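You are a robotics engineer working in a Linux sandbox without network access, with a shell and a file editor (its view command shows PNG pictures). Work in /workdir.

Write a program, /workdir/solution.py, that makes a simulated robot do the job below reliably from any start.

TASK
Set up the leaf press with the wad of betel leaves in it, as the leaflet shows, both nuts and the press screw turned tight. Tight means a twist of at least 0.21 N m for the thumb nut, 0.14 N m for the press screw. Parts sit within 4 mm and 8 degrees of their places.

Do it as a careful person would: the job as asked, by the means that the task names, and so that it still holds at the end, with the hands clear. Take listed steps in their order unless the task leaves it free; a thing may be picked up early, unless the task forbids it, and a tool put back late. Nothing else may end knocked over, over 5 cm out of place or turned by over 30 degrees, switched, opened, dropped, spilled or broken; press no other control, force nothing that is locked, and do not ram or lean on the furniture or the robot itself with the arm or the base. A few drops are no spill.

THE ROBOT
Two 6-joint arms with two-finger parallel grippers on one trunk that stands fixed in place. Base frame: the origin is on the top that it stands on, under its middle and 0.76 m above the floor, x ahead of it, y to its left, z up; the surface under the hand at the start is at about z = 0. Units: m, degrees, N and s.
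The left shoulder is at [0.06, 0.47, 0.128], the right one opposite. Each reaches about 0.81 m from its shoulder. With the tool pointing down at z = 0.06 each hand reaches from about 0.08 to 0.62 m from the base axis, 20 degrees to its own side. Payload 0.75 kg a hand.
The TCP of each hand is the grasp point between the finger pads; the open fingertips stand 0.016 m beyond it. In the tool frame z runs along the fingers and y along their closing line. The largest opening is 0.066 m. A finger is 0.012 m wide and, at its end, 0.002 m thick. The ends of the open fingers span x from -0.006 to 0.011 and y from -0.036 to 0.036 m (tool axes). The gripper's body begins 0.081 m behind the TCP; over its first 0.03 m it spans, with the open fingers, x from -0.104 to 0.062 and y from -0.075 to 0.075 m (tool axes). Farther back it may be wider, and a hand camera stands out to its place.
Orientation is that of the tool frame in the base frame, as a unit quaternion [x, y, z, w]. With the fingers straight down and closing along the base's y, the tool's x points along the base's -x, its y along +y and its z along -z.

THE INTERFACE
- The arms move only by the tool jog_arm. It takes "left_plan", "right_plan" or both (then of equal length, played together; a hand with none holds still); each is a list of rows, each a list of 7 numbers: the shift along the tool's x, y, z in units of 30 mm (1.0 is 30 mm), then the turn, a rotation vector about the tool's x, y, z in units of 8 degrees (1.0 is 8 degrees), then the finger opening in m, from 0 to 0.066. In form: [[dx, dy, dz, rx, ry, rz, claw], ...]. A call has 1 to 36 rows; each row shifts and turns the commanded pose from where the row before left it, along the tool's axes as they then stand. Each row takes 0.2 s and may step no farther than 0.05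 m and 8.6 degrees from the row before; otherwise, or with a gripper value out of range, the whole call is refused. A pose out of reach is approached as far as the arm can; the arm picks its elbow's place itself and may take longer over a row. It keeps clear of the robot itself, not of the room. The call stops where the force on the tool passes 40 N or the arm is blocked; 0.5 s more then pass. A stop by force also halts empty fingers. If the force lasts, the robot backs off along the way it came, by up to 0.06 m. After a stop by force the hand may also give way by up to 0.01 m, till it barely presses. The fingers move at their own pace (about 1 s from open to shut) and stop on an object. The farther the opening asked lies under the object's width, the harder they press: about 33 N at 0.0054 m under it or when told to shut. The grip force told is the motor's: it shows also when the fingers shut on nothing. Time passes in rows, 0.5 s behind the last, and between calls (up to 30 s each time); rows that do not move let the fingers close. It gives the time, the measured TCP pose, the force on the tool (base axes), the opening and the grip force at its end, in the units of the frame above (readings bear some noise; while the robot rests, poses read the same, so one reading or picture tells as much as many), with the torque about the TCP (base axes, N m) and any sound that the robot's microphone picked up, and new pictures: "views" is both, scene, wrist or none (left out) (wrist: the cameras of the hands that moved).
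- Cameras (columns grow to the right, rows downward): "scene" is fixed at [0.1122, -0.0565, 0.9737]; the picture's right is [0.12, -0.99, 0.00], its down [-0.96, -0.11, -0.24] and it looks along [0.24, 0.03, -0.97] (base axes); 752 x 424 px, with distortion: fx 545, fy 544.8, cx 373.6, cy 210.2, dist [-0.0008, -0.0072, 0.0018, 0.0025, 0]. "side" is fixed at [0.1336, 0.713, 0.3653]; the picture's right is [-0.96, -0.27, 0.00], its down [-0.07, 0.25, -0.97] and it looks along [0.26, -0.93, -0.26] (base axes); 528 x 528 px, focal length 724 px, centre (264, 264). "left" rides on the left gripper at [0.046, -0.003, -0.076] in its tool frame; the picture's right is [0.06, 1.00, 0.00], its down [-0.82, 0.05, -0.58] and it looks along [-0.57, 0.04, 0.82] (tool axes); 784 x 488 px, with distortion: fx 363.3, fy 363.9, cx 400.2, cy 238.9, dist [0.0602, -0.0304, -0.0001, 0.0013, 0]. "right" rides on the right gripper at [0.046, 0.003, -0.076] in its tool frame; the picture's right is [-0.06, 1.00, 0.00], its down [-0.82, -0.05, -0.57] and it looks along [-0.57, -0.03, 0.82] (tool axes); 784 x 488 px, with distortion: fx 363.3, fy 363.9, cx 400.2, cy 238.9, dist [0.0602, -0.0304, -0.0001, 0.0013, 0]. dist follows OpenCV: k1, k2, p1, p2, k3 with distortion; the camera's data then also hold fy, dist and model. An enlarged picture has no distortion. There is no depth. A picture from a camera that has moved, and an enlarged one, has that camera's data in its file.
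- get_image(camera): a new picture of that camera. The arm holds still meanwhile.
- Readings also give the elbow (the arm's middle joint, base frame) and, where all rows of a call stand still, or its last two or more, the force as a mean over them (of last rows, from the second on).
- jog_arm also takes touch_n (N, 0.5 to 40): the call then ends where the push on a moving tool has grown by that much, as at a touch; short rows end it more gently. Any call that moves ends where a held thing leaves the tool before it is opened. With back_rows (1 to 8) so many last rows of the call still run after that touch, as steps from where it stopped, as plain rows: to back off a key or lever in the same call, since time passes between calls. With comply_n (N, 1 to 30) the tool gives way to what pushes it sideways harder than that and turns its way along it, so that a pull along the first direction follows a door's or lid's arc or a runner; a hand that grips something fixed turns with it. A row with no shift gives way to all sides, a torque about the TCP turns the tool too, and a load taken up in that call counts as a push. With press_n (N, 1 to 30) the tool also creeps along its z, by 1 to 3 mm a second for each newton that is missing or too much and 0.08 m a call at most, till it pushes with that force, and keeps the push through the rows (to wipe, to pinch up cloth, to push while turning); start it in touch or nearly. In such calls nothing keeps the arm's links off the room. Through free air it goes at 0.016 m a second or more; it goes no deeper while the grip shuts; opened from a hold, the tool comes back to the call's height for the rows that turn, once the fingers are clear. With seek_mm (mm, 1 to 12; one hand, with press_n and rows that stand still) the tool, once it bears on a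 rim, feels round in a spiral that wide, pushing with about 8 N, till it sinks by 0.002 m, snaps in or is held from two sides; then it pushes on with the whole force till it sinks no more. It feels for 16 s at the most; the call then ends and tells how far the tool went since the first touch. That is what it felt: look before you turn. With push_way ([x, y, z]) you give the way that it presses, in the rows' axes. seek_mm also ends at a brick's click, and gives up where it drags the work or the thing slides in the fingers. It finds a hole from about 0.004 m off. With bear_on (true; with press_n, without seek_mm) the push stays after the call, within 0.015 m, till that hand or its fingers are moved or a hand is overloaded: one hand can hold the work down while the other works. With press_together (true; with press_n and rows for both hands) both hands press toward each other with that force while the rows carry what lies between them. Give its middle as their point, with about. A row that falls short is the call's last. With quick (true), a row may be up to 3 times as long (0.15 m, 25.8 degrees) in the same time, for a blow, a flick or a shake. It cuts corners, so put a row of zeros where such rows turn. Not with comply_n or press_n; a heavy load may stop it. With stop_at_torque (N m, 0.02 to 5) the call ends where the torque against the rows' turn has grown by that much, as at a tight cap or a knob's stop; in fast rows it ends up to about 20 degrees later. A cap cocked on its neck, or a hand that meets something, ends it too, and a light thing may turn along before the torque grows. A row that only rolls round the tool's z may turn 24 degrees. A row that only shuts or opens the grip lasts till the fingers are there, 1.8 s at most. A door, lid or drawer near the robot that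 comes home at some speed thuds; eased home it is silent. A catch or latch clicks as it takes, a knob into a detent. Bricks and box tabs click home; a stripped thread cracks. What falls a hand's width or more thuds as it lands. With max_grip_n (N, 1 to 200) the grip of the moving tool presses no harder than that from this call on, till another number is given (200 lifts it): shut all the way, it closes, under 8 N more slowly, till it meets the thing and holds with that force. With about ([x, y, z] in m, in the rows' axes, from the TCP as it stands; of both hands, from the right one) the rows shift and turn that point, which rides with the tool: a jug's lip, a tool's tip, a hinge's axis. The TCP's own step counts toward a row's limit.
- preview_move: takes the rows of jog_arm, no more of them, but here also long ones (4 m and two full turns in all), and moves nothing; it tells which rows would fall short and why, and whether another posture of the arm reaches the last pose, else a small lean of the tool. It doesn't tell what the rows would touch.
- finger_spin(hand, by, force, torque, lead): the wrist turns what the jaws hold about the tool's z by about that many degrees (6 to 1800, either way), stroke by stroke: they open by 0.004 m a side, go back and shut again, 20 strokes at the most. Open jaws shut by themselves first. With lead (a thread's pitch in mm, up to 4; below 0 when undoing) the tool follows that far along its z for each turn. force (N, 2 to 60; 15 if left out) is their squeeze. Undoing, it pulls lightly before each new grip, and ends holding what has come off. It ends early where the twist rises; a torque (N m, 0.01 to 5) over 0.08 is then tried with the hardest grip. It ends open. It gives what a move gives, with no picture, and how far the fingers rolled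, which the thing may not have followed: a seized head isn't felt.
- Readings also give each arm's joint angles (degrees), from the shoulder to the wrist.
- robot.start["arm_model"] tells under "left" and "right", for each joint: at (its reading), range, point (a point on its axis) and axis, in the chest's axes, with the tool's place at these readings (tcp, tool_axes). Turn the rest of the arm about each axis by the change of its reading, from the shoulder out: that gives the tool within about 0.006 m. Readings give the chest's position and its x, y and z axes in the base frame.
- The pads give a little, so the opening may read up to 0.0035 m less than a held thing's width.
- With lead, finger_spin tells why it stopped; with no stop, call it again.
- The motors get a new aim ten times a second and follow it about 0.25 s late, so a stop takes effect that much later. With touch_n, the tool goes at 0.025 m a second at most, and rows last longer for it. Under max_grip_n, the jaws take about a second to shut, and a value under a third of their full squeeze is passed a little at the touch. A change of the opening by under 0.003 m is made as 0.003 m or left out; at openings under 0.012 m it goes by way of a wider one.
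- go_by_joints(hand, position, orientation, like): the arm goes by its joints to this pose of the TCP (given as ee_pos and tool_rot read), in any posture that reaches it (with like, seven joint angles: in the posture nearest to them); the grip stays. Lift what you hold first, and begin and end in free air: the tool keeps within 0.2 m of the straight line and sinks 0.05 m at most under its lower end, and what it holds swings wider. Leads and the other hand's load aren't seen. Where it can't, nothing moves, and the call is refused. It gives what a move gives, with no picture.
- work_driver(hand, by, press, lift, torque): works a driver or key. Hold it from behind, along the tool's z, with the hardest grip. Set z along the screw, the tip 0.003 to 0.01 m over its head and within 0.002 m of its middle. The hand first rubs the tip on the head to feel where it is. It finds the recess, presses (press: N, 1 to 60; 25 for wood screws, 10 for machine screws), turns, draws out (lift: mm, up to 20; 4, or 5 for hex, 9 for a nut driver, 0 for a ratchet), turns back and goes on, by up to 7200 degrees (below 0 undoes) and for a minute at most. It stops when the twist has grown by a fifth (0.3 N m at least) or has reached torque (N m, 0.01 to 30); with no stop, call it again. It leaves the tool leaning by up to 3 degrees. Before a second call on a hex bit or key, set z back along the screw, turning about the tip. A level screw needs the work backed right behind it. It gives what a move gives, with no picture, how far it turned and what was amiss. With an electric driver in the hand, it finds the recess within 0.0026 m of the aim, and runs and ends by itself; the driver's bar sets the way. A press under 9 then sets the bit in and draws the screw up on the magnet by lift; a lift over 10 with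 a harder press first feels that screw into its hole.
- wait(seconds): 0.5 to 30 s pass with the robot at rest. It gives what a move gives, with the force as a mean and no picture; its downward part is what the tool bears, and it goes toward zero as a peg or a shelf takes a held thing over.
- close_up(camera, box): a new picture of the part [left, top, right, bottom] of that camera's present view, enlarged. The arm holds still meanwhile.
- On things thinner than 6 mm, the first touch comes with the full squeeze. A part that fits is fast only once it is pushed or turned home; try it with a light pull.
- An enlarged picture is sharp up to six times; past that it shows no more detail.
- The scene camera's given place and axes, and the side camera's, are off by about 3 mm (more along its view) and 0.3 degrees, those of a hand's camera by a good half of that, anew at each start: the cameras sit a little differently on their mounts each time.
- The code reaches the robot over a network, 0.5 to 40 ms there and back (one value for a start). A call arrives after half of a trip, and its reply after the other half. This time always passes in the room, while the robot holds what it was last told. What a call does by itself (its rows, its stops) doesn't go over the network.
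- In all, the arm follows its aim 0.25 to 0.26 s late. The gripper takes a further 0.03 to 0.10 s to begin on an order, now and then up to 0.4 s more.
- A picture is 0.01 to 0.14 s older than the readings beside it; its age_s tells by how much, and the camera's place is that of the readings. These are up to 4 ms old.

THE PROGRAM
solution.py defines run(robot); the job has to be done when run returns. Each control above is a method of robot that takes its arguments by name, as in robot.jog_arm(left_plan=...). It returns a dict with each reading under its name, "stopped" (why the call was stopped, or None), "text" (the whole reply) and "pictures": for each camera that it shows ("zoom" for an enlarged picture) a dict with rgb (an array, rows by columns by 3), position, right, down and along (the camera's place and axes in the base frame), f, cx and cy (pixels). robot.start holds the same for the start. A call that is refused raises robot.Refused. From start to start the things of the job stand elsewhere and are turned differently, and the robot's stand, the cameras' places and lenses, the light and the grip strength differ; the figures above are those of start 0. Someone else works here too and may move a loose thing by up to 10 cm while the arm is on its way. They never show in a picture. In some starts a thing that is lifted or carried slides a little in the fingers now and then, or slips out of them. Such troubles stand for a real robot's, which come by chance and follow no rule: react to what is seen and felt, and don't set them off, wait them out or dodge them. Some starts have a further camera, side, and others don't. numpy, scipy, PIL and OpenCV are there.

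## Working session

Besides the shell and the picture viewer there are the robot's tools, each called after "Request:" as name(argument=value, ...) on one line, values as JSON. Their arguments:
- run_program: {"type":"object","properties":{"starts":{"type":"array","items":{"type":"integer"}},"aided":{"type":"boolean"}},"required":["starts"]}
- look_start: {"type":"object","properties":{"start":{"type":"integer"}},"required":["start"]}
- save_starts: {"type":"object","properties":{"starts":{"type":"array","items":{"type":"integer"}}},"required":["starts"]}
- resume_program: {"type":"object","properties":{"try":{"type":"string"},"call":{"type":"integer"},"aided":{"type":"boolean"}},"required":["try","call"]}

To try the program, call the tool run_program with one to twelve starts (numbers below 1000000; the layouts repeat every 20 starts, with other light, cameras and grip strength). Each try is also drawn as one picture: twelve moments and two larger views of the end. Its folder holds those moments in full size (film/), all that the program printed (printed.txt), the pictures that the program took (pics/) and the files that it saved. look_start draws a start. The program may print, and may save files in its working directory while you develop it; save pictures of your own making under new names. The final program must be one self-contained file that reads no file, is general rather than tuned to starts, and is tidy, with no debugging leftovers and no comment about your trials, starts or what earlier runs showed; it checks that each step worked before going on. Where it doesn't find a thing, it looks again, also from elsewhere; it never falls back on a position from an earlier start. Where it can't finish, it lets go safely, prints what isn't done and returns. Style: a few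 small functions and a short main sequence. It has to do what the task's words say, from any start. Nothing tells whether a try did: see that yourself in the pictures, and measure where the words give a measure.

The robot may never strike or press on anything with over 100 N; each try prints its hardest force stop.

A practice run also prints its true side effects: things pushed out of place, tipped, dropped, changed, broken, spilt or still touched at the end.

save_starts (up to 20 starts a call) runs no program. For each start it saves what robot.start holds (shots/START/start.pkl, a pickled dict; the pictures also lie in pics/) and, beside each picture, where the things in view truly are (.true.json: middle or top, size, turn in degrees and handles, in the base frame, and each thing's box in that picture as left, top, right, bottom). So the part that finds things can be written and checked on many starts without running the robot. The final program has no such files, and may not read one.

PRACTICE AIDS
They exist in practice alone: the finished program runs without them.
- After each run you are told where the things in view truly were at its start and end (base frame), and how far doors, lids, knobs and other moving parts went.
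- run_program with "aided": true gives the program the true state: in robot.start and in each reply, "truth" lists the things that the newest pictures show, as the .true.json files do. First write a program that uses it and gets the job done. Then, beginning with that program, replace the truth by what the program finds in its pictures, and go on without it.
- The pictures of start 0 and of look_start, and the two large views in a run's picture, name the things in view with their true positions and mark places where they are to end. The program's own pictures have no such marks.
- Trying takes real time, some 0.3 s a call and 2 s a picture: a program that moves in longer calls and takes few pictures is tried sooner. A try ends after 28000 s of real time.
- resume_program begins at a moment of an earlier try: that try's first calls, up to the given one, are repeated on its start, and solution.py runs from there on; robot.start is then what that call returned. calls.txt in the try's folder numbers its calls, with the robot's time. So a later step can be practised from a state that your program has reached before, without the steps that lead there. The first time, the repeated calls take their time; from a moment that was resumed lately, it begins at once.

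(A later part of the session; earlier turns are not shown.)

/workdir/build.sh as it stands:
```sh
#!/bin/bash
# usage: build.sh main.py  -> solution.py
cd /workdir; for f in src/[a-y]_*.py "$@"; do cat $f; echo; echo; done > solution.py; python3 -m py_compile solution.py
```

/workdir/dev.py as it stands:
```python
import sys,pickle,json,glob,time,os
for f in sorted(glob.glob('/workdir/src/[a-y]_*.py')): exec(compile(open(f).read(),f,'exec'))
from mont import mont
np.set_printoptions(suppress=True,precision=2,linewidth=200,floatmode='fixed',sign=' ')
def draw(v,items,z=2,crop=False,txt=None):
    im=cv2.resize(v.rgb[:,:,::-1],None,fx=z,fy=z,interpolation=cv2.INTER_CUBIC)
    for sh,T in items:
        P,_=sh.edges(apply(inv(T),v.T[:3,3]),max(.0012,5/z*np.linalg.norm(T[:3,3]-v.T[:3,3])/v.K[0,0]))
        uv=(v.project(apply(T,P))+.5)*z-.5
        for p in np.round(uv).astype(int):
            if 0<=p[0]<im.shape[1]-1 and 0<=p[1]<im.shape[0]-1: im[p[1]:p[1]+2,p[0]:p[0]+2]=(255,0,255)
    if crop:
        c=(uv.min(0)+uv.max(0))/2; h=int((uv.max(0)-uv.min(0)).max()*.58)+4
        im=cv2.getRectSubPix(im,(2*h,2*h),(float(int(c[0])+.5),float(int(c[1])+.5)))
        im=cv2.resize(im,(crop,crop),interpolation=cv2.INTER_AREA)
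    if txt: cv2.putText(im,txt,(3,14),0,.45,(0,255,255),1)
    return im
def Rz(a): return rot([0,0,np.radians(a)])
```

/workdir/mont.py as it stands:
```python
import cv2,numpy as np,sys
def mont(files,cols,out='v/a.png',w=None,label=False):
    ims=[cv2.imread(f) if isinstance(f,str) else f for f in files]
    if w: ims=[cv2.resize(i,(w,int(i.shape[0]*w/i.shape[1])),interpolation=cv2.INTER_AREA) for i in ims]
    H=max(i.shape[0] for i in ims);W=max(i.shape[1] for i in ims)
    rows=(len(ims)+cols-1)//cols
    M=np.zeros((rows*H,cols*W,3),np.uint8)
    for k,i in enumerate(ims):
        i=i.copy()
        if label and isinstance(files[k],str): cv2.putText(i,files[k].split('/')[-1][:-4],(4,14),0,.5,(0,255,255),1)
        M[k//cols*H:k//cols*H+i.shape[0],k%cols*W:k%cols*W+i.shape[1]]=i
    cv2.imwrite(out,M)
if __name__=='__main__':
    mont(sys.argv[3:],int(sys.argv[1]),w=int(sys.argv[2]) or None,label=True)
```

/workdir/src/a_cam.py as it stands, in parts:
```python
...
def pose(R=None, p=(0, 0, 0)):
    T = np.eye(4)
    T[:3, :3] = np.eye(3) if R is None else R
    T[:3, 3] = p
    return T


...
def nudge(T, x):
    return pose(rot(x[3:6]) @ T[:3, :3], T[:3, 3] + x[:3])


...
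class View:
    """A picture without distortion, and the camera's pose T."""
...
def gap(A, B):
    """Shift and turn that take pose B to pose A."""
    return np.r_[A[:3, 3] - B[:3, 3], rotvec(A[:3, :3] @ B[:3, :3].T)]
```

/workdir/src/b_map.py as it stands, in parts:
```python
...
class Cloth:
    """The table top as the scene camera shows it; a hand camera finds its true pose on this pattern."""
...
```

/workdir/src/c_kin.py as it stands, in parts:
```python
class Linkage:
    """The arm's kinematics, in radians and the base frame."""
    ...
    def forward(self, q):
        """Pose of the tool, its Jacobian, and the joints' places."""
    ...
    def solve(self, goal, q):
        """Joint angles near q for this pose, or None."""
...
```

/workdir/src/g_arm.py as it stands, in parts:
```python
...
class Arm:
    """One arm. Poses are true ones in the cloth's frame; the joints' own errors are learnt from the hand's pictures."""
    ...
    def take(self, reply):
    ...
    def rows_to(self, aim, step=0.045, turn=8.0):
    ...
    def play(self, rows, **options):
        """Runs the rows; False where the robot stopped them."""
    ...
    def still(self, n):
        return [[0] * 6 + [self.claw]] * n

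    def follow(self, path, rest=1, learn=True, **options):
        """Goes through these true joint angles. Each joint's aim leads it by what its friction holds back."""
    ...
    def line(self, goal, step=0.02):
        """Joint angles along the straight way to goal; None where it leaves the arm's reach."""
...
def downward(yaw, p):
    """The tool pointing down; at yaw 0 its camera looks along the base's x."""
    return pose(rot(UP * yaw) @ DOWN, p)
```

```bash
cd /workdir && cat runs/008_start23/log.txt | cut -c1-330 | sed -E 's/^\[ *[-0-9.]+ +([-0-9.]+) .*\] read/\1 read/'
```

```text
stairs
-0.00 read [-0.07 -0.24  0.78 -0.30 -0.27 -0.20] off [ 0.07  0.24 -0.78  0.30  0.27  0.20] F [-4.90  9.70 -3.90]
-0.20 read [-0.04 -0.28  0.54 -0.30  0.01 -0.06] off [ 0.16  0.08 -0.34  0.42  0.11  0.18] F [-5.10 10.10 -4.60]
-0.40 read [ 0.10 -0.27  0.55 -0.30 -0.00  0.08] off [ 0.14 -0.13 -0.15  0.54  0.24  0.16] F [-1.50  3.40 -1.30]
-0.60 read [ 0.26 -0.20  0.45 -0.24  0.53  0.36] off [ 0.10 -0.40  0.15  0.60 -0.17  0.00] F [-1.60  4.10 -2.70]
-0.80 read [ 0.46 -0.20  0.37 -0.24  0.61  0.56] off [ 0.02 -0.60  0.43  0.72 -0.13 -0.08] F [ 3.30 -4.30  1.70]
-1.00 read [ 0.57 -0.12  0.77  0.12  0.51  0.58] off [ 0.03 -0.88  0.23  0.48  0.09  0.02] F [ 6.50 -9.80  3.20]
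-1.20 read [ 0.53 -0.23  1.16  0.29  0.42  0.54] off [ 0.19 -0.97  0.04  0.43  0.30  0.18] F [  7.10 -10.90   2.90]
-1.40 read [ 0.65 -0.51  1.55  0.39  0.70  0.68] off [ 0.19 -0.89 -0.15  0.45  0.14  0.16] F [ 3.30 -5.90  0.20]
-1.60 read [ 0.68 -0.51  1.53  0.35  0.84  0.71] off [ 0.28 -1.09  0.07  0.61  0.12  0.25] F [ 5.40 -8.00  1.70]
-1.80 read [ 0.91 -0.74  1.45  0.44  0.92  0.95] off [ 0.17 -1.06  0.35  0.64  0.16  0.13] F [  7.30 -10.70   2.50]
-2.00 read [ 1.10 -1.14  2.10  0.37  0.89  1.13] off [ 0.10 -0.86 -0.10  0.83  0.31  0.07] F [  6.70 -11.70   2.70]
-1.80 read [ 1.13 -1.18  2.15  0.33  0.99  1.17] off [-0.05 -0.62 -0.35  0.75  0.09 -0.09] F [ 0.10  0.50 -3.40]
-1.60 read [ 1.13 -1.18  2.13  0.33  1.01  1.17] off [-0.17 -0.42 -0.53  0.63 -0.05 -0.21] F [-1.40  2.70 -1.90]
-1.40 read [ 1.09 -1.17  1.78  0.41  1.13  1.13] off [-0.25 -0.23 -0.38  0.43 -0.29 -0.29] F [-3.80  6.20 -3.60]
-1.20 read [ 1.11 -1.21  1.66  0.16  0.96  1.11] off [-0.39  0.01 -0.46  0.56 -0.24 -0.39] F [-4.30  7.60 -2.90]
-1.00 read [ 1.02 -1.08  1.26  0.13  0.98  1.02] off [-0.42  0.08 -0.26  0.47 -0.38 -0.42] F [-6.50  9.30 -3.00]
-0.80 read [ 0.86 -0.72  0.81  0.12  1.06  0.86] off [-0.38 -0.08 -0.01  0.36 -0.58 -0.38] F [-5.70  9.50 -3.90]
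-0.60 read [ 0.69 -0.80  1.00 -0.01  0.31  0.68] off [-0.33  0.20 -0.40  0.37  0.05 -0.32] F [-5.20  8.40 -4.10]
-0.40 read [ 0.54 -0.75  0.95 -0.01  0.30  0.66] off [-0.30  0.35 -0.55  0.25 -0.06 -0.42] F [-5.80  9.10 -4.40]
-0.20 read [ 0.49 -0.26  0.35 -0.26  0.44  0.60] off [-0.37  0.06 -0.15  0.38 -0.32 -0.48] F [-6.50 10.00 -4.80]
-0.00 read [ 0.38 -0.16  0.25 -0.27  0.44  0.49] off [-0.38  0.16 -0.25  0.27 -0.44 -0.49] F [-5.70  8.90 -3.60]
0.20 read [ 0.15  0.08 -0.00 -0.34  0.30  0.26] off [-0.27  0.12 -0.20  0.22 -0.42 -0.38] F [-6.10 10.20 -3.60]
0.40 read [ 0.13  0.52 -0.69 -0.45  0.50  0.22] off [-0.37 -0.12  0.29  0.21 -0.74 -0.46] F [-5.80  9.40 -4.60]
0.60 read [ 0.13  0.65 -0.76 -0.73  0.22  0.32] off [-0.49 -0.05  0.16  0.37 -0.58 -0.68] F [-6.60 10.20 -4.90]
0.80 read [-0.14  0.82 -0.98 -0.73  0.27  0.06] off [-0.34 -0.02  0.18  0.25 -0.75 -0.54] F [-6.40  9.50 -4.40]
1.00 read [-0.18  0.86 -1.03 -0.89 -0.28  0.01] off [-0.42  0.14  0.03  0.29 -0.32 -0.61] F [-3.00  6.10 -0.70]
1.20 read [-0.40  1.02 -1.21 -0.89 -0.26 -0.21] off [-0.32  0.18  0.01  0.17 -0.46 -0.51] F [-6.90  9.90 -3.20]
1.40 read [-0.41  1.16 -1.32 -1.17 -0.52 -0.24] off [-0.43  0.24 -0.08  0.33 -0.32 -0.60] F [-3.20  5.10 -1.80]
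1.60 read [-0.67  1.65 -1.55 -1.10 -0.64 -0.48] off [-0.29 -0.05 -0.05  0.14 -0.32 -0.48] F [-5.70  9.90 -3.70]
1.80 read [-0.63  1.93 -2.04 -1.42 -0.55 -0.47] off [-0.45 -0.13  0.24  0.34 -0.53 -0.61] F [-6.00  9.90 -3.80]
2.00 read [-0.89  2.30 -2.67 -1.59 -0.49 -0.75] off [-0.31 -0.30  0.67  0.39 -0.71 -0.45] F [-6.20  8.90 -3.90]
1.80 read [-0.90  2.47 -2.98 -1.59 -0.34 -0.76] off [-0.18 -0.67  1.18  0.51 -0.74 -0.32] F [ 2.40 -4.80  3.20]
1.60 read [-0.89  2.41 -2.75 -1.59 -0.52 -0.74] off [-0.07 -0.81  1.15  0.63 -0.44 -0.22] F [ 5.00 -7.40  2.70]
1.40 read [-0.93  2.37 -1.84 -1.33 -0.80 -0.75] off [ 0.09 -0.97  0.44  0.49 -0.04 -0.09] F [ 6.30 -9.70  2.20]
1.20 read [-0.90  2.38 -1.57 -1.35 -0.72 -0.72] off [ 0.18 -1.18  0.37  0.63 -0.00  0.00] F [  6.90 -12.00   2.60]
1.00 read [-0.78  2.27 -1.34 -1.29 -0.68 -0.71] off [ 0.18 -1.27  0.34  0.69  0.08  0.11] F [  8.60 -11.60   3.10]
0.80 read [-0.73  2.03 -1.07 -1.07 -0.63 -0.65] off [ 0.25 -1.23  0.27  0.59  0.15  0.17] F [  7.90 -11.70   3.00]
0.60 read [-0.50  1.71 -0.76 -0.92 -0.68 -0.55] off [ 0.14 -1.11  0.16  0.56  0.32  0.19] F [  7.70 -10.70   2.50]
0.40 read [-0.34  1.55 -0.70 -0.92 -0.58 -0.38] off [ 0.10 -1.15  0.30  0.68  0.34  0.14] F [  6.80 -11.60   2.70]
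0.20 read [-0.18  1.49 -0.64 -0.87 -0.07 -0.23] off [ 0.06 -1.29  0.44  0.75 -0.05  0.11] F [ 5.50 -8.00  0.80]
0.00 read [ 0.01  1.20 -0.49 -0.72  0.01 -0.14] off [-0.01 -1.20  0.49  0.72 -0.01  0.14] F [  5.20 -10.10   2.00]
single J2
-0.00 read [ 0.03  1.18 -0.47 -0.72  0.02 -0.12] off [-0.03 -1.18  0.47  0.72 -0.02  0.12] F [  5.80 -10.20   2.80]
-0.25 read [-0.01  1.28 -0.68 -0.58  0.41 -0.04] off [ 0.01 -1.53  0.68  0.58 -0.41  0.04] F [ 5.10 -8.70  1.60]
-0.50 read [ 0.05  0.84 -0.43 -0.57  0.25  0.01] off [-0.05 -1.34  0.43  0.57 -0.25 -0.01] F [ 4.10 -6.80 -0.20]
-0.75 read [ 0.01  0.91 -0.60 -0.48  0.75 -0.03] off [-0.01 -1.66  0.60  0.48 -0.75  0.03] F [-0.30  0.30 -3.20]
-1.00 read [ 0.05  0.49 -0.41 -0.64  0.42  0.01] off [-0.05 -1.49  0.41  0.64 -0.42 -0.01] F [ 3.10 -5.00 -0.60]
-1.25 read [-0.01  0.10 -0.52 -0.29  0.33 -0.26] off [ 0.01 -1.35  0.52  0.29 -0.33  0.26] F [ 4.40 -8.00  0.30]
-1.50 read [ 0.02 -0.09 -0.64 -0.38  0.23 -0.01] off [-0.02 -1.41  0.64  0.38 -0.23  0.01] F [  6.10 -10.80   3.60]
-1.75 read [ 0.04 -0.25 -0.45 -0.46  0.42  0.01] off [-0.04 -1.50  0.45  0.46 -0.42 -0.01] F [ 0.60 -1.40 -2.80]
-2.00 read [ 0.05 -0.99 -0.04 -0.56 -0.27  0.01] off [-0.05 -1.01  0.04  0.56  0.27 -0.01] F [ 5.90 -9.30  2.30]
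-1.75 read [ 0.01 -0.99 -0.08 -0.36  0.21 -0.02] off [-0.01 -0.76  0.08  0.36 -0.21  0.02] F [ 0.20  0.70 -1.80]
-1.50 read [ 0.04 -0.91 -0.16 -0.43  0.06 -0.10] off [-0.04 -0.59  0.16  0.43 -0.06  0.10] F [ 5.00 -8.00  3.50]
-1.25 read [ 0.08 -0.92  0.06 -0.50 -0.29 -0.07] off [-0.08 -0.33 -0.06  0.50  0.29  0.07] F [ 3.90 -6.60  3.30]
-1.00 read [ 0.07 -0.97  0.17 -0.36 -0.06 -0.07] off [-0.07 -0.03 -0.17  0.36  0.06  0.07] F [-2.10  5.00 -1.80]
-0.75 read [ 0.11 -0.89  0.02 -0.43 -0.14 -0.04] off [-0.11  0.14 -0.02  0.43  0.14  0.04] F [ 2.70 -3.20  2.90]
-0.50 read [ 0.06 -0.89  0.25 -0.30 -0.07 -0.08] off [-0.06  0.39 -0.25  0.30  0.07  0.08] F [-2.70  4.30 -1.30]
-0.25 read [ 0.05 -0.58  0.08 -0.31  0.15 -0.09] off [-0.05  0.33 -0.08  0.31 -0.15  0.09] F [-3.30  4.80 -0.60]
-0.00 read [ 0.07 -0.55  0.21 -0.34 -0.26 -0.06] off [-0.07  0.55 -0.21  0.34  0.26  0.06] F [-1.90  2.50  1.20]
0.25 read [ 0.03 -0.27  0.27 -0.28 -0.09 -0.10] off [-0.03  0.52 -0.27  0.28  0.09  0.10] F [-1.60  2.60  0.30]
0.50 read [ 0.05  0.09  0.30 -0.30 -0.12 -0.08] off [-0.05  0.41 -0.30  0.30  0.12  0.08] F [-2.60  4.00 -1.50]
0.75 read [ 0.04  0.40  0.15 -0.27 -0.02 -0.09] off [-0.04  0.35 -0.15  0.27  0.02  0.09] F [-1.50  3.50 -0.10]
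1.00 read [ 0.03  0.95  0.18 -0.56  0.14 -0.12] off [-0.03  0.05 -0.18  0.56 -0.14  0.12] F [-4.90 10.50 -4.20]
slow ramps
-2.00 read [ 1.30 -0.69  1.34  0.23  1.27  1.20] off [-0.10 -1.31  0.66  0.97 -0.07 -0.00] F [  6.00 -11.10   2.80]
-2.00 read [ 1.32 -0.77  1.45  0.23  1.24  1.22] off [-0.12 -1.23  0.55  0.97 -0.04 -0.02] F [ 6.00 -8.70  1.80]
2.00 read [-0.97  2.05 -2.11 -1.59 -0.81 -1.17] off [-0.23 -0.05  0.11  0.39 -0.39 -0.03] F [-4.20  5.10 -0.90]
2.00 read [-1.02  2.04 -2.06 -1.50 -1.05 -1.10] off [-0.18 -0.04  0.06  0.30 -0.15 -0.10] F [-1.00  0.30  0.80]
-2.00 read [ 1.02 -0.58  1.23  0.58  1.27  0.94] off [ 0.18 -1.42  0.77  0.62 -0.07  0.26] F [  7.00 -10.70   2.30]
-2.00 read [ 1.12 -0.62  1.27  0.59  1.28  1.04] off [ 0.08 -1.38  0.73  0.61 -0.08  0.16] F [ 5.70 -9.20  2.70]
2.00 read [-1.00  2.24 -2.53 -1.48 -0.53 -1.09] off [-0.20 -0.24  0.53  0.28 -0.67 -0.11] F [-6.70 10.30 -4.60]
2.00 read [-1.00  2.20 -2.51 -1.55 -0.67 -1.10] off [-0.20 -0.20  0.51  0.35 -0.53 -0.10] F [-5.90  8.70 -3.60]
fast
-2.00 read [ 1.08 -0.60  0.92  0.62  1.50  1.01] off [ 0.12 -1.40  1.08  0.58 -0.30  0.19] F [ 4.90 -7.60  1.40]
-2.00 read [ 1.11 -0.60  0.93  0.55  1.71  1.03] off [ 0.09 -1.40  1.07  0.65 -0.51  0.17] F [ 1.70 -3.40 -0.60]
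2.00 read [-0.98  2.07 -2.12 -1.59 -0.81 -0.71] off [-0.22 -0.07  0.12  0.39 -0.39 -0.49] F [-6.00  9.30 -4.40]
2.00 read [-1.02  2.13 -2.24 -1.55 -0.86 -0.75] off [-0.18 -0.13  0.24  0.35 -0.34 -0.45] F [-6.10  9.10 -3.00]
-2.00 read [ 1.05 -0.82  1.43  0.55  1.07  0.74] off [ 0.15 -1.18  0.57  0.65  0.13  0.46] F [ 5.80 -9.80  2.50]
-2.00 read [ 1.09 -0.87  1.46  0.69  1.38  0.91] off [ 0.11 -1.13  0.54  0.51 -0.18  0.29] F [ 4.60 -7.30  1.70]
2.00 read [-1.03  2.12 -1.73 -1.51 -0.85 -0.75] off [-0.17 -0.12 -0.27  0.31 -0.35 -0.45] F [-6.10  9.70 -3.60]
2.00 read [-1.05  2.17 -1.91 -1.57 -0.88 -0.89] off [-0.15 -0.17 -0.09  0.37 -0.32 -0.31] F [-5.50  8.00 -3.70]
plain read [ 197.00  362.50   95.00] aim [ 195.27  363.78   92.97] F [-0.50 -1.60  3.20] clock: 91.2 | left_ee_pos: [0.197, 0.3625, 0.095] | left_tool_rot: [0.0, 1.0, -0.002, -0.001] | left_ft_force: [-0.5, -1.6, 3.2] | left_moment: [0.07, 0.07, 0.06] | left_grip_width: 0.0661 | left_finger_force: 0.
  after zero rows [ 196.90  362.70   94.80] off [ 0.02  0.74 -0.08  0.03  0.57  0.08]
  moved 0.02 off [-0.09  0.35 -1.01 -0.17  0.71  0.01] [ 2.37 -0.52  4.17]
  moved -0.02 off [ 0.88  0.86  0.09  0.04  0.34  1.04] [-3.53 -0.82 -3.23]
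before [ 197.10  363.20   99.20]
old aim [ 195.96  363.29   97.41] turn [-0.63 -0.50  0.28]
spin read [ 196.90  364.50   99.00] aim [ 196.90  364.50   99.00] F [-0.80 -1.70  0.90] clock: 105.6 | left_ee_pos: [0.1969, 0.3645, 0.099] | left_tool_rot: [-0.003, 1.0, -0.009, 0.005] | left_ft_force: [-0.8, -1.7, 0.9] | left_mean force: [0.27, -1.63, 0.67] | left_moment: [0.02, -0.07, 0.06] | lef
  after zero rows [ 196.90  364.40   98.90] off [-0.03 -0.02 -0.01  0.00  0.03 -0.03]
  moved 0.02 off [-0.07 -0.69 -0.64  0.07  0.34 -0.07] [ 1.20 -0.80  5.20]
  moved -0.02 off [ 0.37  0.03  0.35 -0.02 -0.22  0.37] [-1.60 -0.10 -1.80]
joints read [ 199.10  358.80   99.80] aim [ 200.00  360.00  100.00] F [-0.20 -1.40  1.90] clock: 114.7 | left_ee_pos: [0.1991, 0.3588, 0.0998] | left_tool_rot: [-0.002, 1.0, 0.0, -0.001] | left_ft_force: [-0.2, -1.4, 1.9] | left_moment: [-0.05, 0.01, 0.08] | left_grip_width: 0.0661 | left_finger_force
  after zero rows [ 199.00  359.30   99.60] off [-0.40 -0.09 -0.03  0.02 -0.05 -0.63]
  moved 0.02 off [-0.39 -0.31 -1.24  0.08 -0.00 -0.63] [ 5.10 -2.30  7.20]
  moved -0.02 off [ 0.02 -0.06 -0.06  0.10 -0.28 -0.13] [ 0.70 -1.20  0.50]
reach 0.37 0.522 [  53.56   37.58   38.92    0.04  103.53   53.53] every row is in reach
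reach 0.38 0.528 [  52.69   40.12   34.32    0.04  105.59   52.66] every row is in reach
reach 0.39 0.5341 [  51.83   43.31   28.43    0.04  108.29   51.81] every row is in reach
reach 0.4 0.5404 [  51.00   48.46   18.57    0.04  113.01   50.98] every row is in reach
reach 0.41 0.5467 None every row is in reach
reach 0.42 0.5532 None left hand would fall short: row 6 (row 6: the arm is stretched; short by 0.007 m and 0.0 degrees; no clear posture reaches the last pose from here; it
```

```bash
cd /workdir && ls runs/008_start23 runs/005_start0 && head -c 900 runs/008_start23/calls.txt && python3 - <<'E'
from dev import *
log=pickle.load(open('runs/005_start0/log.pkl','rb'))
print(type(log),len(log)); 
e=log[3] if isinstance(log,list) else None
print(type(e), e.keys() if isinstance(e,dict) else [type(x) for x in e])
E
```

```text
runs/005_start0:
calls.txt
film
film.png
log.pkl
pics
printed.txt
solution.py

runs/008_start23:
calls.txt
film
film.png
log.txt
model.pkl
pics
printed.txt
solution.py
1 3.1 s jog_arm
2 3.8 s jog_arm
3 4.5 s jog_arm
4 5.2 s jog_arm
5 5.9 s jog_arm
6 6.6 s jog_arm
7 7.4 s jog_arm
8 8.1 s jog_arm
9 8.8 s jog_arm
10 9.5 s jog_arm
11 10.2 s jog_arm
12 10.9 s jog_arm
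13 11.7 s jog_arm
14 12.4 s jog_arm
15 13.1 s jog_arm
16 13.8 s jog_arm
17 14.5 s jog_arm
18 15.2 s jog_arm
19 16.0 s jog_arm
20 16.7 s jog_arm
21 17.4 s jog_arm
22 18.1 s jog_arm
23 18.9 s jog_arm
24 19.6 s jog_arm
25 20.3 s jog_arm
26 21.0 s jog_arm
27 21.7 s jog_arm
28 22.4 s jog_arm
29 23.2 s jog_arm
30 23.9 s jog_arm
31 24.6 s jog_arm
32 25.3 s jog_arm
33 26.1 s jog_arm
34 26.9 s jog_arm
35 27.6 s jog_arm
36 28.3 s jog_arm
37 29.0 s jog_arm
38 29.7 s jog_arm
39 30.4 s jog_arm
40 31.2 s jog_arm
41 31.9 s jog_arm
42 32.6 s jog_arm
43 33.3 s jog_arm
44 34.0 s jog_arm
45 34.8 s jog_arm
46 35.5 s jog_arm
47 36.2 s jog_arm
48 36.9 s jog_arm
49 37.6 s jog_arm
50 38.4 s jog_arm
51 39.1 s jog_arm
5<class 'list'> 55
<class 'dict'> dict_keys(['stopped', 'text', 'taken', 'pictures', 'tag'])
```

```bash
cd /workdir && python3 - <<'E'
from dev import *
import re
log=pickle.load(open('runs/005_start0/log.pkl','rb'))
st=pickle.load(open('shots/0/start.pkl','rb'))
L=Linkage(st,'left')
n=0
for e in log:
    t=e['text']
    m=re.search(r'left_ee_pos: (\[.*?\])',t)
    if not m: continue
    if n==0: print(t[:1500])
    g=lambda k: np.array(eval(re.search(k+r': (\[.*?\])',t).group(1)))
    T=pose(Rotation.from_quat(g('left_tool_rot')).as_matrix(),g('left_ee_pos'))
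    q=np.radians(g('left_joint angles'))[L.used]
    d=gap(T,L.forward(q)[0]); print(e['tag'],d[:3]*1000,np.degrees(d[3:]))
    n+=1
    if n>14: break
E
```

```text
clock: 0.0
left_ee_pos: [0.334, 0.1129, 0.2204]
left_tool_rot: [0.004, 1.0, 0.008, -0.007]
left_ft_force: [0.6, -0.2, 0.0]
left_moment: [0.0, 0.05, 0.05]
left_grip_width: 0.066
left_finger_force: 0.0
left_joint angles: [52.5, 19.4, 0.0, 65.0, 0.1, 96.8, 52.1]
left_elbow: [0.155, 0.346, 0.391]
right_ee_pos: [0.3401, -0.2429, 0.2502]
right_tool_rot: [-0.002, 1.0, -0.006, -0.007]
right_ft_force: [0.5, -0.4, 0.3]
right_moment: [0.0, 0.05, -0.01]
right_grip_width: 0.066
right_finger_force: 0.2
right_joint angles: [39.0, 1.1, 0.0, 84.5, 0.0, 95.6, 38.8]
right_elbow: [0.1112, -0.4289, 0.427]
chest position: [0.0, 0.0002, 0.128]
chest axes: [[1.0, 0.0, 0.0], [0.0, 1.0, 0.0], [0.0, 0.0, 1.0]]
start [ 0.08  0.08 -0.44] [ 0.03  0.04 -0.10]
go [ 0.04 -0.29 -0.01] [-0.03 -0.05 -0.05]
go [-0.19 -0.07 -0.45] [-0.04  0.04  0.05]
grip [-0.68 -0.14 -0.23] [ 0.07  0.13 -0.17]
grip [ 0.32 -0.37  0.06] [-0.06 -0.06  0.10]
grip [ 0.01  0.04 -0.44] [ 0.02  0.00  0.04]
go [-0.06 -0.38 -0.20] [ 0.13 -0.02 -0.09]
hy [ 0.77 -0.15 -0.09] [ 0.00 -0.06 -0.08]
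hy [ 0.14  0.05  0.01] [ 0.05  0.07  0.02]
hy [-0.30 -0.41 -0.04] [-0.04  0.03 -0.05]
hy [-0.00 -0.49  0.34] [-0.13 -0.01  0.07]
hy [-0.25 -0.29 -0.19] [-0.04  0.03  0.07]
hy [-0.13 -0.20  0.08] [-0.04  0.03  0.07]
hy [-0.07 -0.29  0.08] [-0.07 -0.04  0.07]
hy [-0.51 -0.34 -0.19] [-0.02 -0.01 -0.05]
```

```bash
cd /workdir && cat > exp/servo3.py <<'E'
import pickle
LOG=open('log.txt','w')
def log(*a): print(*a,file=LOG,flush=True)
np.set_printoptions(suppress=True,precision=2,linewidth=200,floatmode='fixed',sign=' ')
def off(a): return np.degrees(a.links.solve(a.aim,a.q)-a.q)
def run(robot):
    L=Arm(robot,'left')
    L.follow(L.line(downward(.3,[.3,.07,.19])),rest=3)
    def show(tag): 
        d=gap(L.read,P0); log(tag,d[:3]*1000,np.degrees(d[3:]),'off',off(L))
    P0=L.read
    for i in range(12): L.play(L.still(1)); show('zero')
    for i in range(5): L.take(robot.wait(seconds=1)); show('wait')
    for i in range(5): L.play(L.still(6)); show('zero6')
    A=L.aim.copy()
    for i in range(1,16): L.play(L.rows_to(nudge(A,np.array([0,0,-.001*i,0,0,0])))); show('down%d'%i)
    A=L.aim.copy()
    for i in list(range(1,12))+list(range(10,-5,-1)): L.play(L.rows_to(nudge(A,np.array([.0005*i,0,0,0,0,0])))); show('x%.1f'%(i/2))
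E
./build.sh exp/servo3.py
```

```text
(no output)
```

Request:
run_program(starts=[23])

```text
start 23: the program ran to its end; ended at 57 s after 64 calls; force stops 0; side effects: none; picture: runs/009_start23/film.png
truly, at the start (base frame, m): leaf press frame middle [0.301, -0.004, 0.072], turned -87.0 degrees; juice beaker middle [0.169, 0.159, 0.034], turned -13.0 degrees; strainer basket middle [0.29, 0.196, 0.033], turned -89.0 degrees; betel leaf wad middle [0.381, 0.227, 0.017], turned -175.0 degrees; piston middle [0.421, 0.168, 0.03], turned -72.0 degrees; crossbar middle [0.235, -0.216, 0.025], turned 0.0 degrees; thumb nut middle [0.263, -0.126, 0.008], turned 175.0 degrees; thumb nut middle [0.437, -0.183, 0.015], turned -162.0 degrees; press screw middle [0.351, -0.145, 0.029], turned 126.0 degrees; strainer board middle [0.315, 0.196, 0.004], turned -89.0 degrees; crossbar board middle [0.305, -0.188, 0.017], turned -90.0 degrees; steel cup of fennel seeds middle [0.33, -0.3, 0.02], turned -90.0 degrees; fresh betel leaf middle [0.347, 0.366, 0.005], its own corners [[0.309, 0.405, 0.005], [0.295, 0.356, 0.006], [0.352, 0.34, 0.005], [0.366, 0.387, 0.004]], 100% lying open; steel cup of rock sugar middle [0.42, -0.305, 0.02], turned -90.0 degrees; fresh betel leaf middle [0.271, 0.405, 0.005], its own corners [[0.247, 0.348, 0.004], [0.305, 0.354, 0.005], [0.275, 0.47, 0.004], [0.271, 0.47, 0.004]], 100% lying open; steel thali middle [0.32, 0.41, 0.012], turned -90.0 degrees
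truly, at the end (base frame, m): leaf press frame middle [0.301, -0.004, 0.072], turned -87.0 degrees; juice beaker middle [0.169, 0.159, 0.034], turned -13.0 degrees; strainer basket middle [0.29, 0.196, 0.033], turned -89.0 degrees; betel leaf wad middle [0.381, 0.227, 0.017], turned -175.0 degrees; piston middle [0.421, 0.168, 0.03], turned -72.0 degrees; crossbar middle [0.235, -0.216, 0.025], turned 0.0 degrees; thumb nut middle [0.263, -0.126, 0.008], turned 175.0 degrees; thumb nut middle [0.437, -0.183, 0.015], turned -162.0 degrees; press screw middle [0.351, -0.145, 0.029], turned 126.0 degrees; strainer board middle [0.315, 0.196, 0.004], turned -89.0 degrees; crossbar board middle [0.305, -0.188, 0.017], turned -90.0 degrees; steel cup of fennel seeds middle [0.33, -0.3, 0.02], turned -90.0 degrees; steel cup of rock sugar middle [0.42, -0.305, 0.02], turned -90.0 degrees; leaflet middle [0.595, -0.076, 0.133], turned -92.0 degrees; steel cup of cardamom pods middle [0.365, -0.385, 0.02], turned -90.0 degrees; fresh betel leaf middle [0.347, 0.366, 0.005], its own corners [[0.309, 0.405, 0.005], [0.295, 0.356, 0.006], [0.352, 0.34, 0.005], [0.366, 0.387, 0.004]], 100% lying open
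```

```bash
cd /workdir && cat runs/009_start23/log.txt
```

```text
zero [ 0.00 -0.10  0.10] [ 0.00  0.00  0.00] off [-0.05  0.53 -1.25  0.27  0.57  0.06]
zero [ 0.00 -0.20  0.10] [ 0.00  0.00  0.00] off [-0.05  0.51 -1.22  0.27  0.56  0.06]
zero [ 0.10 -0.30  0.20] [ 0.00  0.00  0.00] off [-0.05  0.48 -1.15  0.27  0.52  0.06]
zero [ 0.10 -0.40  0.20] [ 0.00  0.00  0.00] off [-0.05  0.46 -1.12  0.27  0.51  0.05]
zero [ 0.10 -0.40  0.30] [ 0.00  0.00  0.00] off [-0.05  0.46 -1.10  0.27  0.49  0.05]
zero [ 0.20 -0.50  0.30] [ 0.00  0.00  0.00] off [-0.05  0.43 -1.06  0.27  0.48  0.06]
zero [ 0.10 -0.50  0.50] [ 0.00  0.00  0.00] off [-0.06  0.44 -1.03  0.27  0.45  0.05]
zero [ 0.10 -0.50  0.50] [ 0.00  0.00  0.00] off [-0.06  0.44 -1.03  0.27  0.45  0.05]
zero [ 0.10 -0.60  0.60] [ 0.00  0.00  0.00] off [-0.07  0.42 -0.98  0.27  0.42  0.04]
zero [ 0.20 -0.70  0.60] [ 0.00  0.00  0.00] off [-0.06  0.39 -0.94  0.27  0.40  0.05]
zero [ 0.20 -0.70  0.60] [ 0.00  0.00  0.00] off [-0.06  0.39 -0.94  0.27  0.40  0.05]
zero [ 0.20 -0.80  0.60] [ 0.00  0.00  0.00] off [-0.07  0.37 -0.91  0.27  0.39  0.04]
wait [ 0.20 -0.90  0.70] [ 0.00  0.00  0.00] off [-0.07  0.35 -0.86  0.27  0.36  0.04]
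wait [ 0.30 -1.00  0.70] [ 0.00  0.00  0.00] off [-0.07  0.32 -0.81  0.27  0.34  0.04]
wait [ 0.30 -1.00  0.70] [ 0.00  0.00  0.00] off [-0.07  0.32 -0.81  0.27  0.34  0.04]
wait [ 0.20 -1.10  0.70] [ 0.00  0.00  0.00] off [-0.09  0.31 -0.80  0.27  0.34  0.02]
wait [ 0.20 -1.20  0.70] [ 0.00  0.00  0.00] off [-0.09  0.29 -0.77  0.27  0.33  0.02]
zero6 [ 0.20 -1.30  0.70] [ 0.00  0.00  0.00] off [-0.10  0.27 -0.74  0.27  0.31  0.01]
zero6 [ 0.30 -1.30  0.70] [ 0.00  0.00  0.00] off [-0.09  0.26 -0.72  0.27  0.31  0.02]
zero6 [ 0.30 -1.40  0.70] [ 0.00  0.00  0.00] off [-0.09  0.24 -0.69  0.27  0.30  0.02]
zero6 [ 0.30 -1.40  0.60] [ 0.00  0.00  0.00] off [-0.09  0.24 -0.71  0.27  0.32  0.01]
zero6 [ 0.30 -1.50  0.60] [ 0.00  0.00  0.00] off [-0.10  0.22 -0.68  0.27  0.31  0.01]
down1 [ 0.10 -1.20  0.60] [ 0.00  0.00  0.00] off [-0.10  0.30 -0.61  0.27  0.16  0.01]
down2 [ 0.20 -1.30  0.60] [ 0.00  0.00  0.00] off [-0.10  0.26 -0.36  0.27 -0.05  0.01]
down3 [ 0.30 -2.00  0.30] [-0.10 -0.13 -0.00] off [-0.16  0.23 -0.18  0.33 -0.06 -0.05]
down4 [ 0.30 -2.00  0.30] [-0.10 -0.13 -0.00] off [-0.16  0.23  0.01  0.33 -0.25 -0.05]
down5 [ 0.50 -2.30  0.10] [-0.21 -0.15 -0.00] off [-0.14  0.24  0.16  0.29 -0.29 -0.03]
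down6 [ 1.10 -2.70  0.40] [-0.44 -0.18 -0.00] off [-0.06  0.26  0.38  0.20 -0.32  0.05]
down7 [ 1.30 -3.10  0.20] [-0.55 -0.20 -0.00] off [-0.05  0.24  0.55  0.16 -0.37  0.06]
down8 [ 1.50 -3.50 -0.10] [-0.53 -0.31 -0.00] off [-0.10  0.18  0.79  0.27 -0.50  0.01]
down9 [ 1.40 -3.50 -0.20] [-0.53 -0.31 -0.00] off [-0.11  0.19  0.94  0.27 -0.66  0.00]
down10 [ 1.40 -3.30 -2.00] [-0.42 -0.29 -0.00] off [-0.11  0.15  0.85  0.31 -0.64 -0.00]
down11 [ 1.20 -3.30 -4.10] [-0.55 -0.20 -0.00] off [-0.07  0.22  0.52  0.16 -0.32  0.04]
down12 [ 1.40 -3.60 -4.30] [-0.53 -0.31 -0.00] off [-0.11  0.18  0.74  0.27 -0.46 -0.01]
down13 [ 1.30 -3.50 -4.50] [-0.42 -0.29 -0.00] off [-0.14  0.14  0.96  0.31 -0.74 -0.03]
down14 [ 1.70 -4.30 -5.40] [-0.53 -0.31 -0.00] off [-0.13  0.02  1.16  0.27 -0.72 -0.02]
down15 [ 1.70 -4.20 -6.40] [-0.53 -0.31 -0.00] off [-0.12  0.05  1.12  0.27 -0.70 -0.01]
x0.5 [ 1.70 -4.20 -6.60] [-0.53 -0.31 -0.00] off [-0.17  0.10  1.00  0.27 -0.64 -0.07]
x1.0 [ 1.80 -4.20 -6.80] [-0.53 -0.31 -0.00] off [-0.22  0.15  0.89  0.27 -0.57 -0.11]
x1.5 [ 2.00 -4.10 -7.90] [-0.53 -0.31 -0.00] off [-0.24  0.20  0.60  0.27 -0.33 -0.14]
x2.0 [ 2.50 -3.70 -8.10] [-0.53 -0.31  0.11] off [-0.22  0.27  0.45  0.27 -0.25 -0.22]
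x2.5 [ 2.50 -3.60 -8.30] [-0.53 -0.31  0.11] off [-0.26  0.35  0.29  0.27 -0.17 -0.27]
x3.0 [ 2.50 -3.70 -8.60] [-0.53 -0.31  0.11] off [-0.32  0.38  0.18  0.27 -0.10 -0.33]
x3.5 [ 2.60 -3.60 -8.70] [-0.42 -0.30  0.11] off [-0.37  0.37  0.19  0.31 -0.19 -0.38]
x4.0 [  3.20  -3.20 -10.10] [-0.44 -0.18  0.11] off [-0.29  0.39 -0.12  0.20  0.05 -0.30]
x4.5 [  3.20  -3.20 -10.10] [-0.44 -0.18  0.11] off [-0.34  0.45 -0.21  0.20  0.08 -0.36]
x5.0 [  3.30  -3.10 -10.20] [-0.44 -0.18  0.11] off [-0.38  0.51 -0.33  0.20  0.13 -0.39]
x5.5 [  4.60  -2.50 -11.70] [-0.10 -0.13  0.11] off [-0.31  0.28 -0.26  0.33 -0.02 -0.33]
x5.0 [  4.30  -1.70 -11.60] [-0.00 -0.00  0.23] off [-0.22  0.30 -0.26  0.27 -0.18 -0.34]
x4.5 [  4.40  -1.70 -11.70] [-0.00 -0.00  0.23] off [-0.15  0.23 -0.17  0.27 -0.20 -0.28]
x4.0 [  4.40  -1.80 -11.60] [-0.00 -0.00  0.23] off [-0.11  0.15 -0.04  0.27 -0.27 -0.23]
x3.5 [  4.70  -2.20 -11.60] [-0.00 -0.00  0.23] off [-0.05 -0.02  0.23  0.27 -0.36 -0.17]
x3.0 [  4.70  -2.20 -11.70] [-0.00 -0.00  0.23] off [ 0.00 -0.07  0.30  0.27 -0.37 -0.12]
x2.5 [  4.70  -2.20 -11.70] [-0.00 -0.00  0.23] off [ 0.06 -0.13  0.39  0.27 -0.41 -0.07]
x2.0 [  5.20  -2.90 -12.20] [-0.21 -0.15  0.23] off [ 0.11 -0.18  0.37  0.29 -0.09 -0.02]
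x1.5 [  5.10  -2.90 -12.30] [-0.21 -0.15  0.23] off [ 0.15 -0.23  0.43  0.29 -0.09  0.02]
x1.0 [  4.60  -2.00 -14.30] [-0.00 -0.00  0.11] off [ 0.22 -0.27  0.10  0.27  0.01  0.20]
x0.5 [  3.80  -2.50 -14.50] [-0.00 -0.00  0.11] off [ 0.15 -0.33  0.16  0.27  0.02  0.14]
x0.0 [  3.70  -2.50 -14.60] [-0.00 -0.00  0.11] off [ 0.19 -0.37  0.21  0.27  0.01  0.18]
x-0.5 [  2.90  -2.80 -14.40] [-0.00 -0.00  0.11] off [ 0.14 -0.40  0.28  0.27 -0.04  0.13]
x-1.0 [  2.80  -2.70 -14.80] [-0.00 -0.00  0.11] off [ 0.19 -0.42  0.25  0.27  0.02  0.18]
x-1.5 [  2.70  -2.70 -14.90] [-0.00 -0.00  0.11] off [ 0.24 -0.47  0.30  0.27  0.01  0.22]
x-2.0 [  1.80  -2.30 -16.30] [ 0.31  0.28  0.12] off [ 0.25 -0.67  0.35  0.19 -0.23  0.24]
```

```bash
cd /workdir
python3 - <<'E'
from dev import *
for s in (0,11):
    st=pickle.load(open(f'shots/{s}/start.pkl','rb'))
    print(st['chest position'],st['chest axes'])
    for side in ('left','right'):
        L=Linkage(st,side); T,J,P=L.forward(np.zeros(6))
        print(side,'points',(P*1000).round(1).tolist()); print(' axes',J[3:].T.round(3).tolist()); print(' tool',(T[:3,3]*1000), T[:3,:3].round(3).tolist())
for s in range(20):
    st=pickle.load(open(f'shots/{s}/start.pkl','rb'))
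    tr={}
    for f in glob.glob(f'shots/{s}/pics/*.true.json'):
        d=json.load(open(f)); d=d['things'] if isinstance(d,dict) and 'things' in d else d
        for t in d: tr[t['name']]=t
    l=tr.get('leaflet'); b=tr['crossbar board']; c=tr['strainer board']
    print(s,st['chest position'], l and (l['centre'],l['yaw'],l['size']), 'teal',b['centre'][:2], 'blue',c['centre'][:2], [(k[-12:],v['centre'][:2]) for k,v in tr.items() if 'cup' in k][:1])
print({k:(v['centre'],v['size']) for k,v in tr.items()})
E
```

```text
[0.0, 0.0002, 0.128] [[1.0, 0.0, 0.0], [0.0, 1.0, 0.0], [0.0, 0.0, 1.0]]
left points [[60.0, 470.2, 80.0], [60.0, 470.2, 128.0], [119.5, 470.1, 428.0], [119.5, 470.2, 628.0], [119.5, 470.2, 728.1], [119.5, 470.2, 832.9]]
 axes [[0.0, 0.0, -1.0], [-0.0, 1.0, 0.0], [-0.0, 1.0, 0.0], [0.0, 0.0, -1.0], [-0.0, 1.0, -0.0], [0.0, -0.0, -1.0]]
 tool [ 119.38  470.21  927.81] [[1.0, 0.001, -0.001], [-0.001, 1.0, 0.0], [0.001, -0.0, 1.0]]
right points [[60.0, -469.8, 80.0], [60.0, -469.8, 128.0], [119.6, -469.8, 428.0], [119.6, -469.8, 628.0], [119.6, -469.8, 728.0], [119.5, -469.8, 832.7]]
 axes [[0.0, 0.0, 1.0], [-0.0, 1.0, 0.0], [-0.0, 1.0, 0.0], [0.0, -0.0, 1.0], [-0.0, 1.0, -0.0], [-0.0, 0.0, 1.0]]
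 tool [ 119.46 -469.88  927.75] [[1.0, -0.001, -0.001], [0.001, 1.0, 0.0], [0.001, -0.0, 1.0]]
[0.0, 0.0001, 0.1279] [[1.0, -0.0002, 0.0], [0.0002, 1.0, 0.0], [0.0, 0.0, 1.0]]
left points [[60.1, 470.1, 79.9], [60.1, 470.1, 127.9], [119.7, 470.1, 427.9], [119.6, 470.1, 627.9], [119.6, 470.1, 727.9], [119.6, 470.1, 832.6]]
 axes [[0.0, 0.0, -1.0], [0.0, 1.0, 0.0], [0.0, 1.0, 0.0], [0.0, -0.0, -1.0], [0.0, 1.0, -0.0], [0.0, -0.0, -1.0]]
 tool [ 119.52  470.04  927.64] [[1.0, 0.001, -0.001], [-0.001, 1.0, 0.0], [0.001, -0.0, 1.0]]
right points [[59.9, -469.9, 79.9], [59.9, -469.9, 127.9], [119.5, -469.9, 427.9], [119.5, -469.9, 627.9], [119.5, -469.9, 727.9], [119.5, -469.9, 832.6]]
 axes [[0.0, 0.0, 1.0], [0.0, 1.0, 0.0], [0.0, 1.0, -0.0], [0.0, -0.0, 1.0], [0.0, 1.0, 0.0], [0.0, -0.0, 1.0]]
 tool [ 119.41 -469.92  927.62] [[1.0, -0.001, -0.001], [0.001, 1.0, -0.0], [0.001, 0.0, 1.0]]
0 [0.0, 0.0002, 0.128] None teal [0.355, -0.238] blue [0.346, 0.15] [('fennel seeds', [0.38, -0.35])]
1 [-0.0001, -0.0, 0.1279] ([0.592, -0.005, 0.133], -93.0, [0.42, 0.193, 0.265]) teal [0.305, -0.132] blue [0.305, 0.25] [('fennel seeds', [0.33, -0.25])]
2 [-0.0, -0.0, 0.128] None teal [0.355, -0.238] blue [0.355, 0.15] [('fennel seeds', [0.38, -0.35])]
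3 [0.0001, -0.0001, 0.1281] ([0.595, -0.076, 0.133], -92.0, [0.42, 0.193, 0.265]) teal [0.305, -0.188] blue [0.315, 0.196] [('fennel seeds', [0.33, -0.3])]
4 [0.0001, -0.0002, 0.128] None teal [0.305, -0.238] blue [0.305, 0.15] [('f rock sugar', [0.42, -0.355])]
5 [-0.0003, -0.0002, 0.1281] None teal [0.308, -0.183] blue [0.305, 0.2] [('fennel seeds', [0.33, -0.3])]
6 [0.0002, -0.0001, 0.1281] ([0.597, 0.01, 0.133], -90.0, [0.42, 0.193, 0.265]) teal [0.309, -0.127] blue [0.302, 0.248] [('fennel seeds', [0.33, -0.25])]
7 [0.0002, 0.0001, 0.1282] None teal [0.304, -0.188] blue [0.305, 0.2] [('fennel seeds', [0.33, -0.3])]
8 [0.0001, 0.0002, 0.1279] ([0.588, -0.038, 0.133], -92.0, [0.42, 0.193, 0.265]) teal [0.299, -0.177] blue [0.305, 0.2] [('fennel seeds', [0.33, -0.3])]
9 [-0.0, -0.0001, 0.128] None teal [0.296, -0.291] blue [0.303, 0.098] [('fennel seeds', [0.33, -0.4])]
10 [-0.0001, -0.0, 0.1278] None teal [0.359, -0.142] blue [0.355, 0.25] [('fennel seeds', [0.38, -0.25])]
11 [0.0, 0.0001, 0.1279] ([0.632, 0.012, 0.133], -89.0, [0.42, 0.193, 0.265]) teal [0.338, -0.134] blue [0.355, 0.25] [('fennel seeds', [0.38, -0.25])]
12 [-0.0001, 0.0001, 0.1279] ([0.63, -0.045, 0.133], -92.0, [0.42, 0.193, 0.265]) teal [0.346, -0.133] blue [0.355, 0.25] [('fennel seeds', [0.38, -0.25])]
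13 [0.0001, -0.0002, 0.1279] ([0.597, -0.082, 0.133], -90.0, [0.42, 0.193, 0.265]) teal [0.274, -0.237] blue [0.305, 0.15] [('fennel seeds', [0.33, -0.35])]
14 [0.0, -0.0, 0.1278] ([0.587, -0.051, 0.133], -91.0, [0.42, 0.193, 0.265]) teal [0.305, -0.188] blue [0.305, 0.2] [('fennel seeds', [0.33, -0.3])]
15 [0.0, 0.0, 0.1279] ([0.598, -0.019, 0.133], -90.0, [0.42, 0.193, 0.265]) teal [0.305, -0.188] blue [0.305, 0.2] [('fennel seeds', [0.33, -0.3])]
16 [0.0001, 0.0002, 0.1281] None teal [0.355, -0.288] blue [0.358, 0.099] [('fennel seeds', [0.38, -0.4])]
17 [-0.0001, -0.0001, 0.1281] ([0.599, -0.105, 0.133], -91.0, [0.42, 0.193, 0.265]) teal [0.305, -0.238] blue [0.32, 0.136] [('fennel seeds', [0.33, -0.35])]
18 [0.0, -0.0, 0.1281] ([0.598, -0.001, 0.133], -88.0, [0.42, 0.193, 0.265]) teal [0.296, -0.137] blue [0.308, 0.237] [('fennel seeds', [0.33, -0.25])]
19 [0.0002, -0.0001, 0.128] None teal [0.351, -0.234] blue [0.364, 0.138] [('fennel seeds', [0.38, -0.35])]Traceback (most recent call last):
  File "<stdin>", line 16, in <module>
KeyError: 'size'
```

```bash
cd /workdir && cat >> dev.py <<'E'
def load(path):
    def un(o):
        if isinstance(o,(tuple,list)) and len(o)==2 and isinstance(o[0],str) and o[0]=='view':
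            v=View.__new__(View); v.__dict__.update(o[1]); return v
        if isinstance(o,(list,tuple)): return [un(x) for x in o]
        if isinstance(o,dict): return {k:un(v) for k,v in o.items()}
        return o
    return un(pickle.load(open(path,'rb')))
E
python3 - <<'E'
from dev import *
ims=[]
for s in (21,23,24,25,27,28):
    d=load(f'runs/006_start{s}/data.pkl'); c=Cloth(d['scene'])
    ims.append(np.ascontiguousarray(c.rgb[130:1000,130:640].transpose(1,0,2)[::-1,::-1,::-1]))
    cv2.imwrite(f'v/m{s}.png',ims[-1])
cv2.imwrite('v/a.png',np.vstack([np.hstack(ims[i:i+2]) for i in (0,2,4)]))
E
```

```text
(no output)
```

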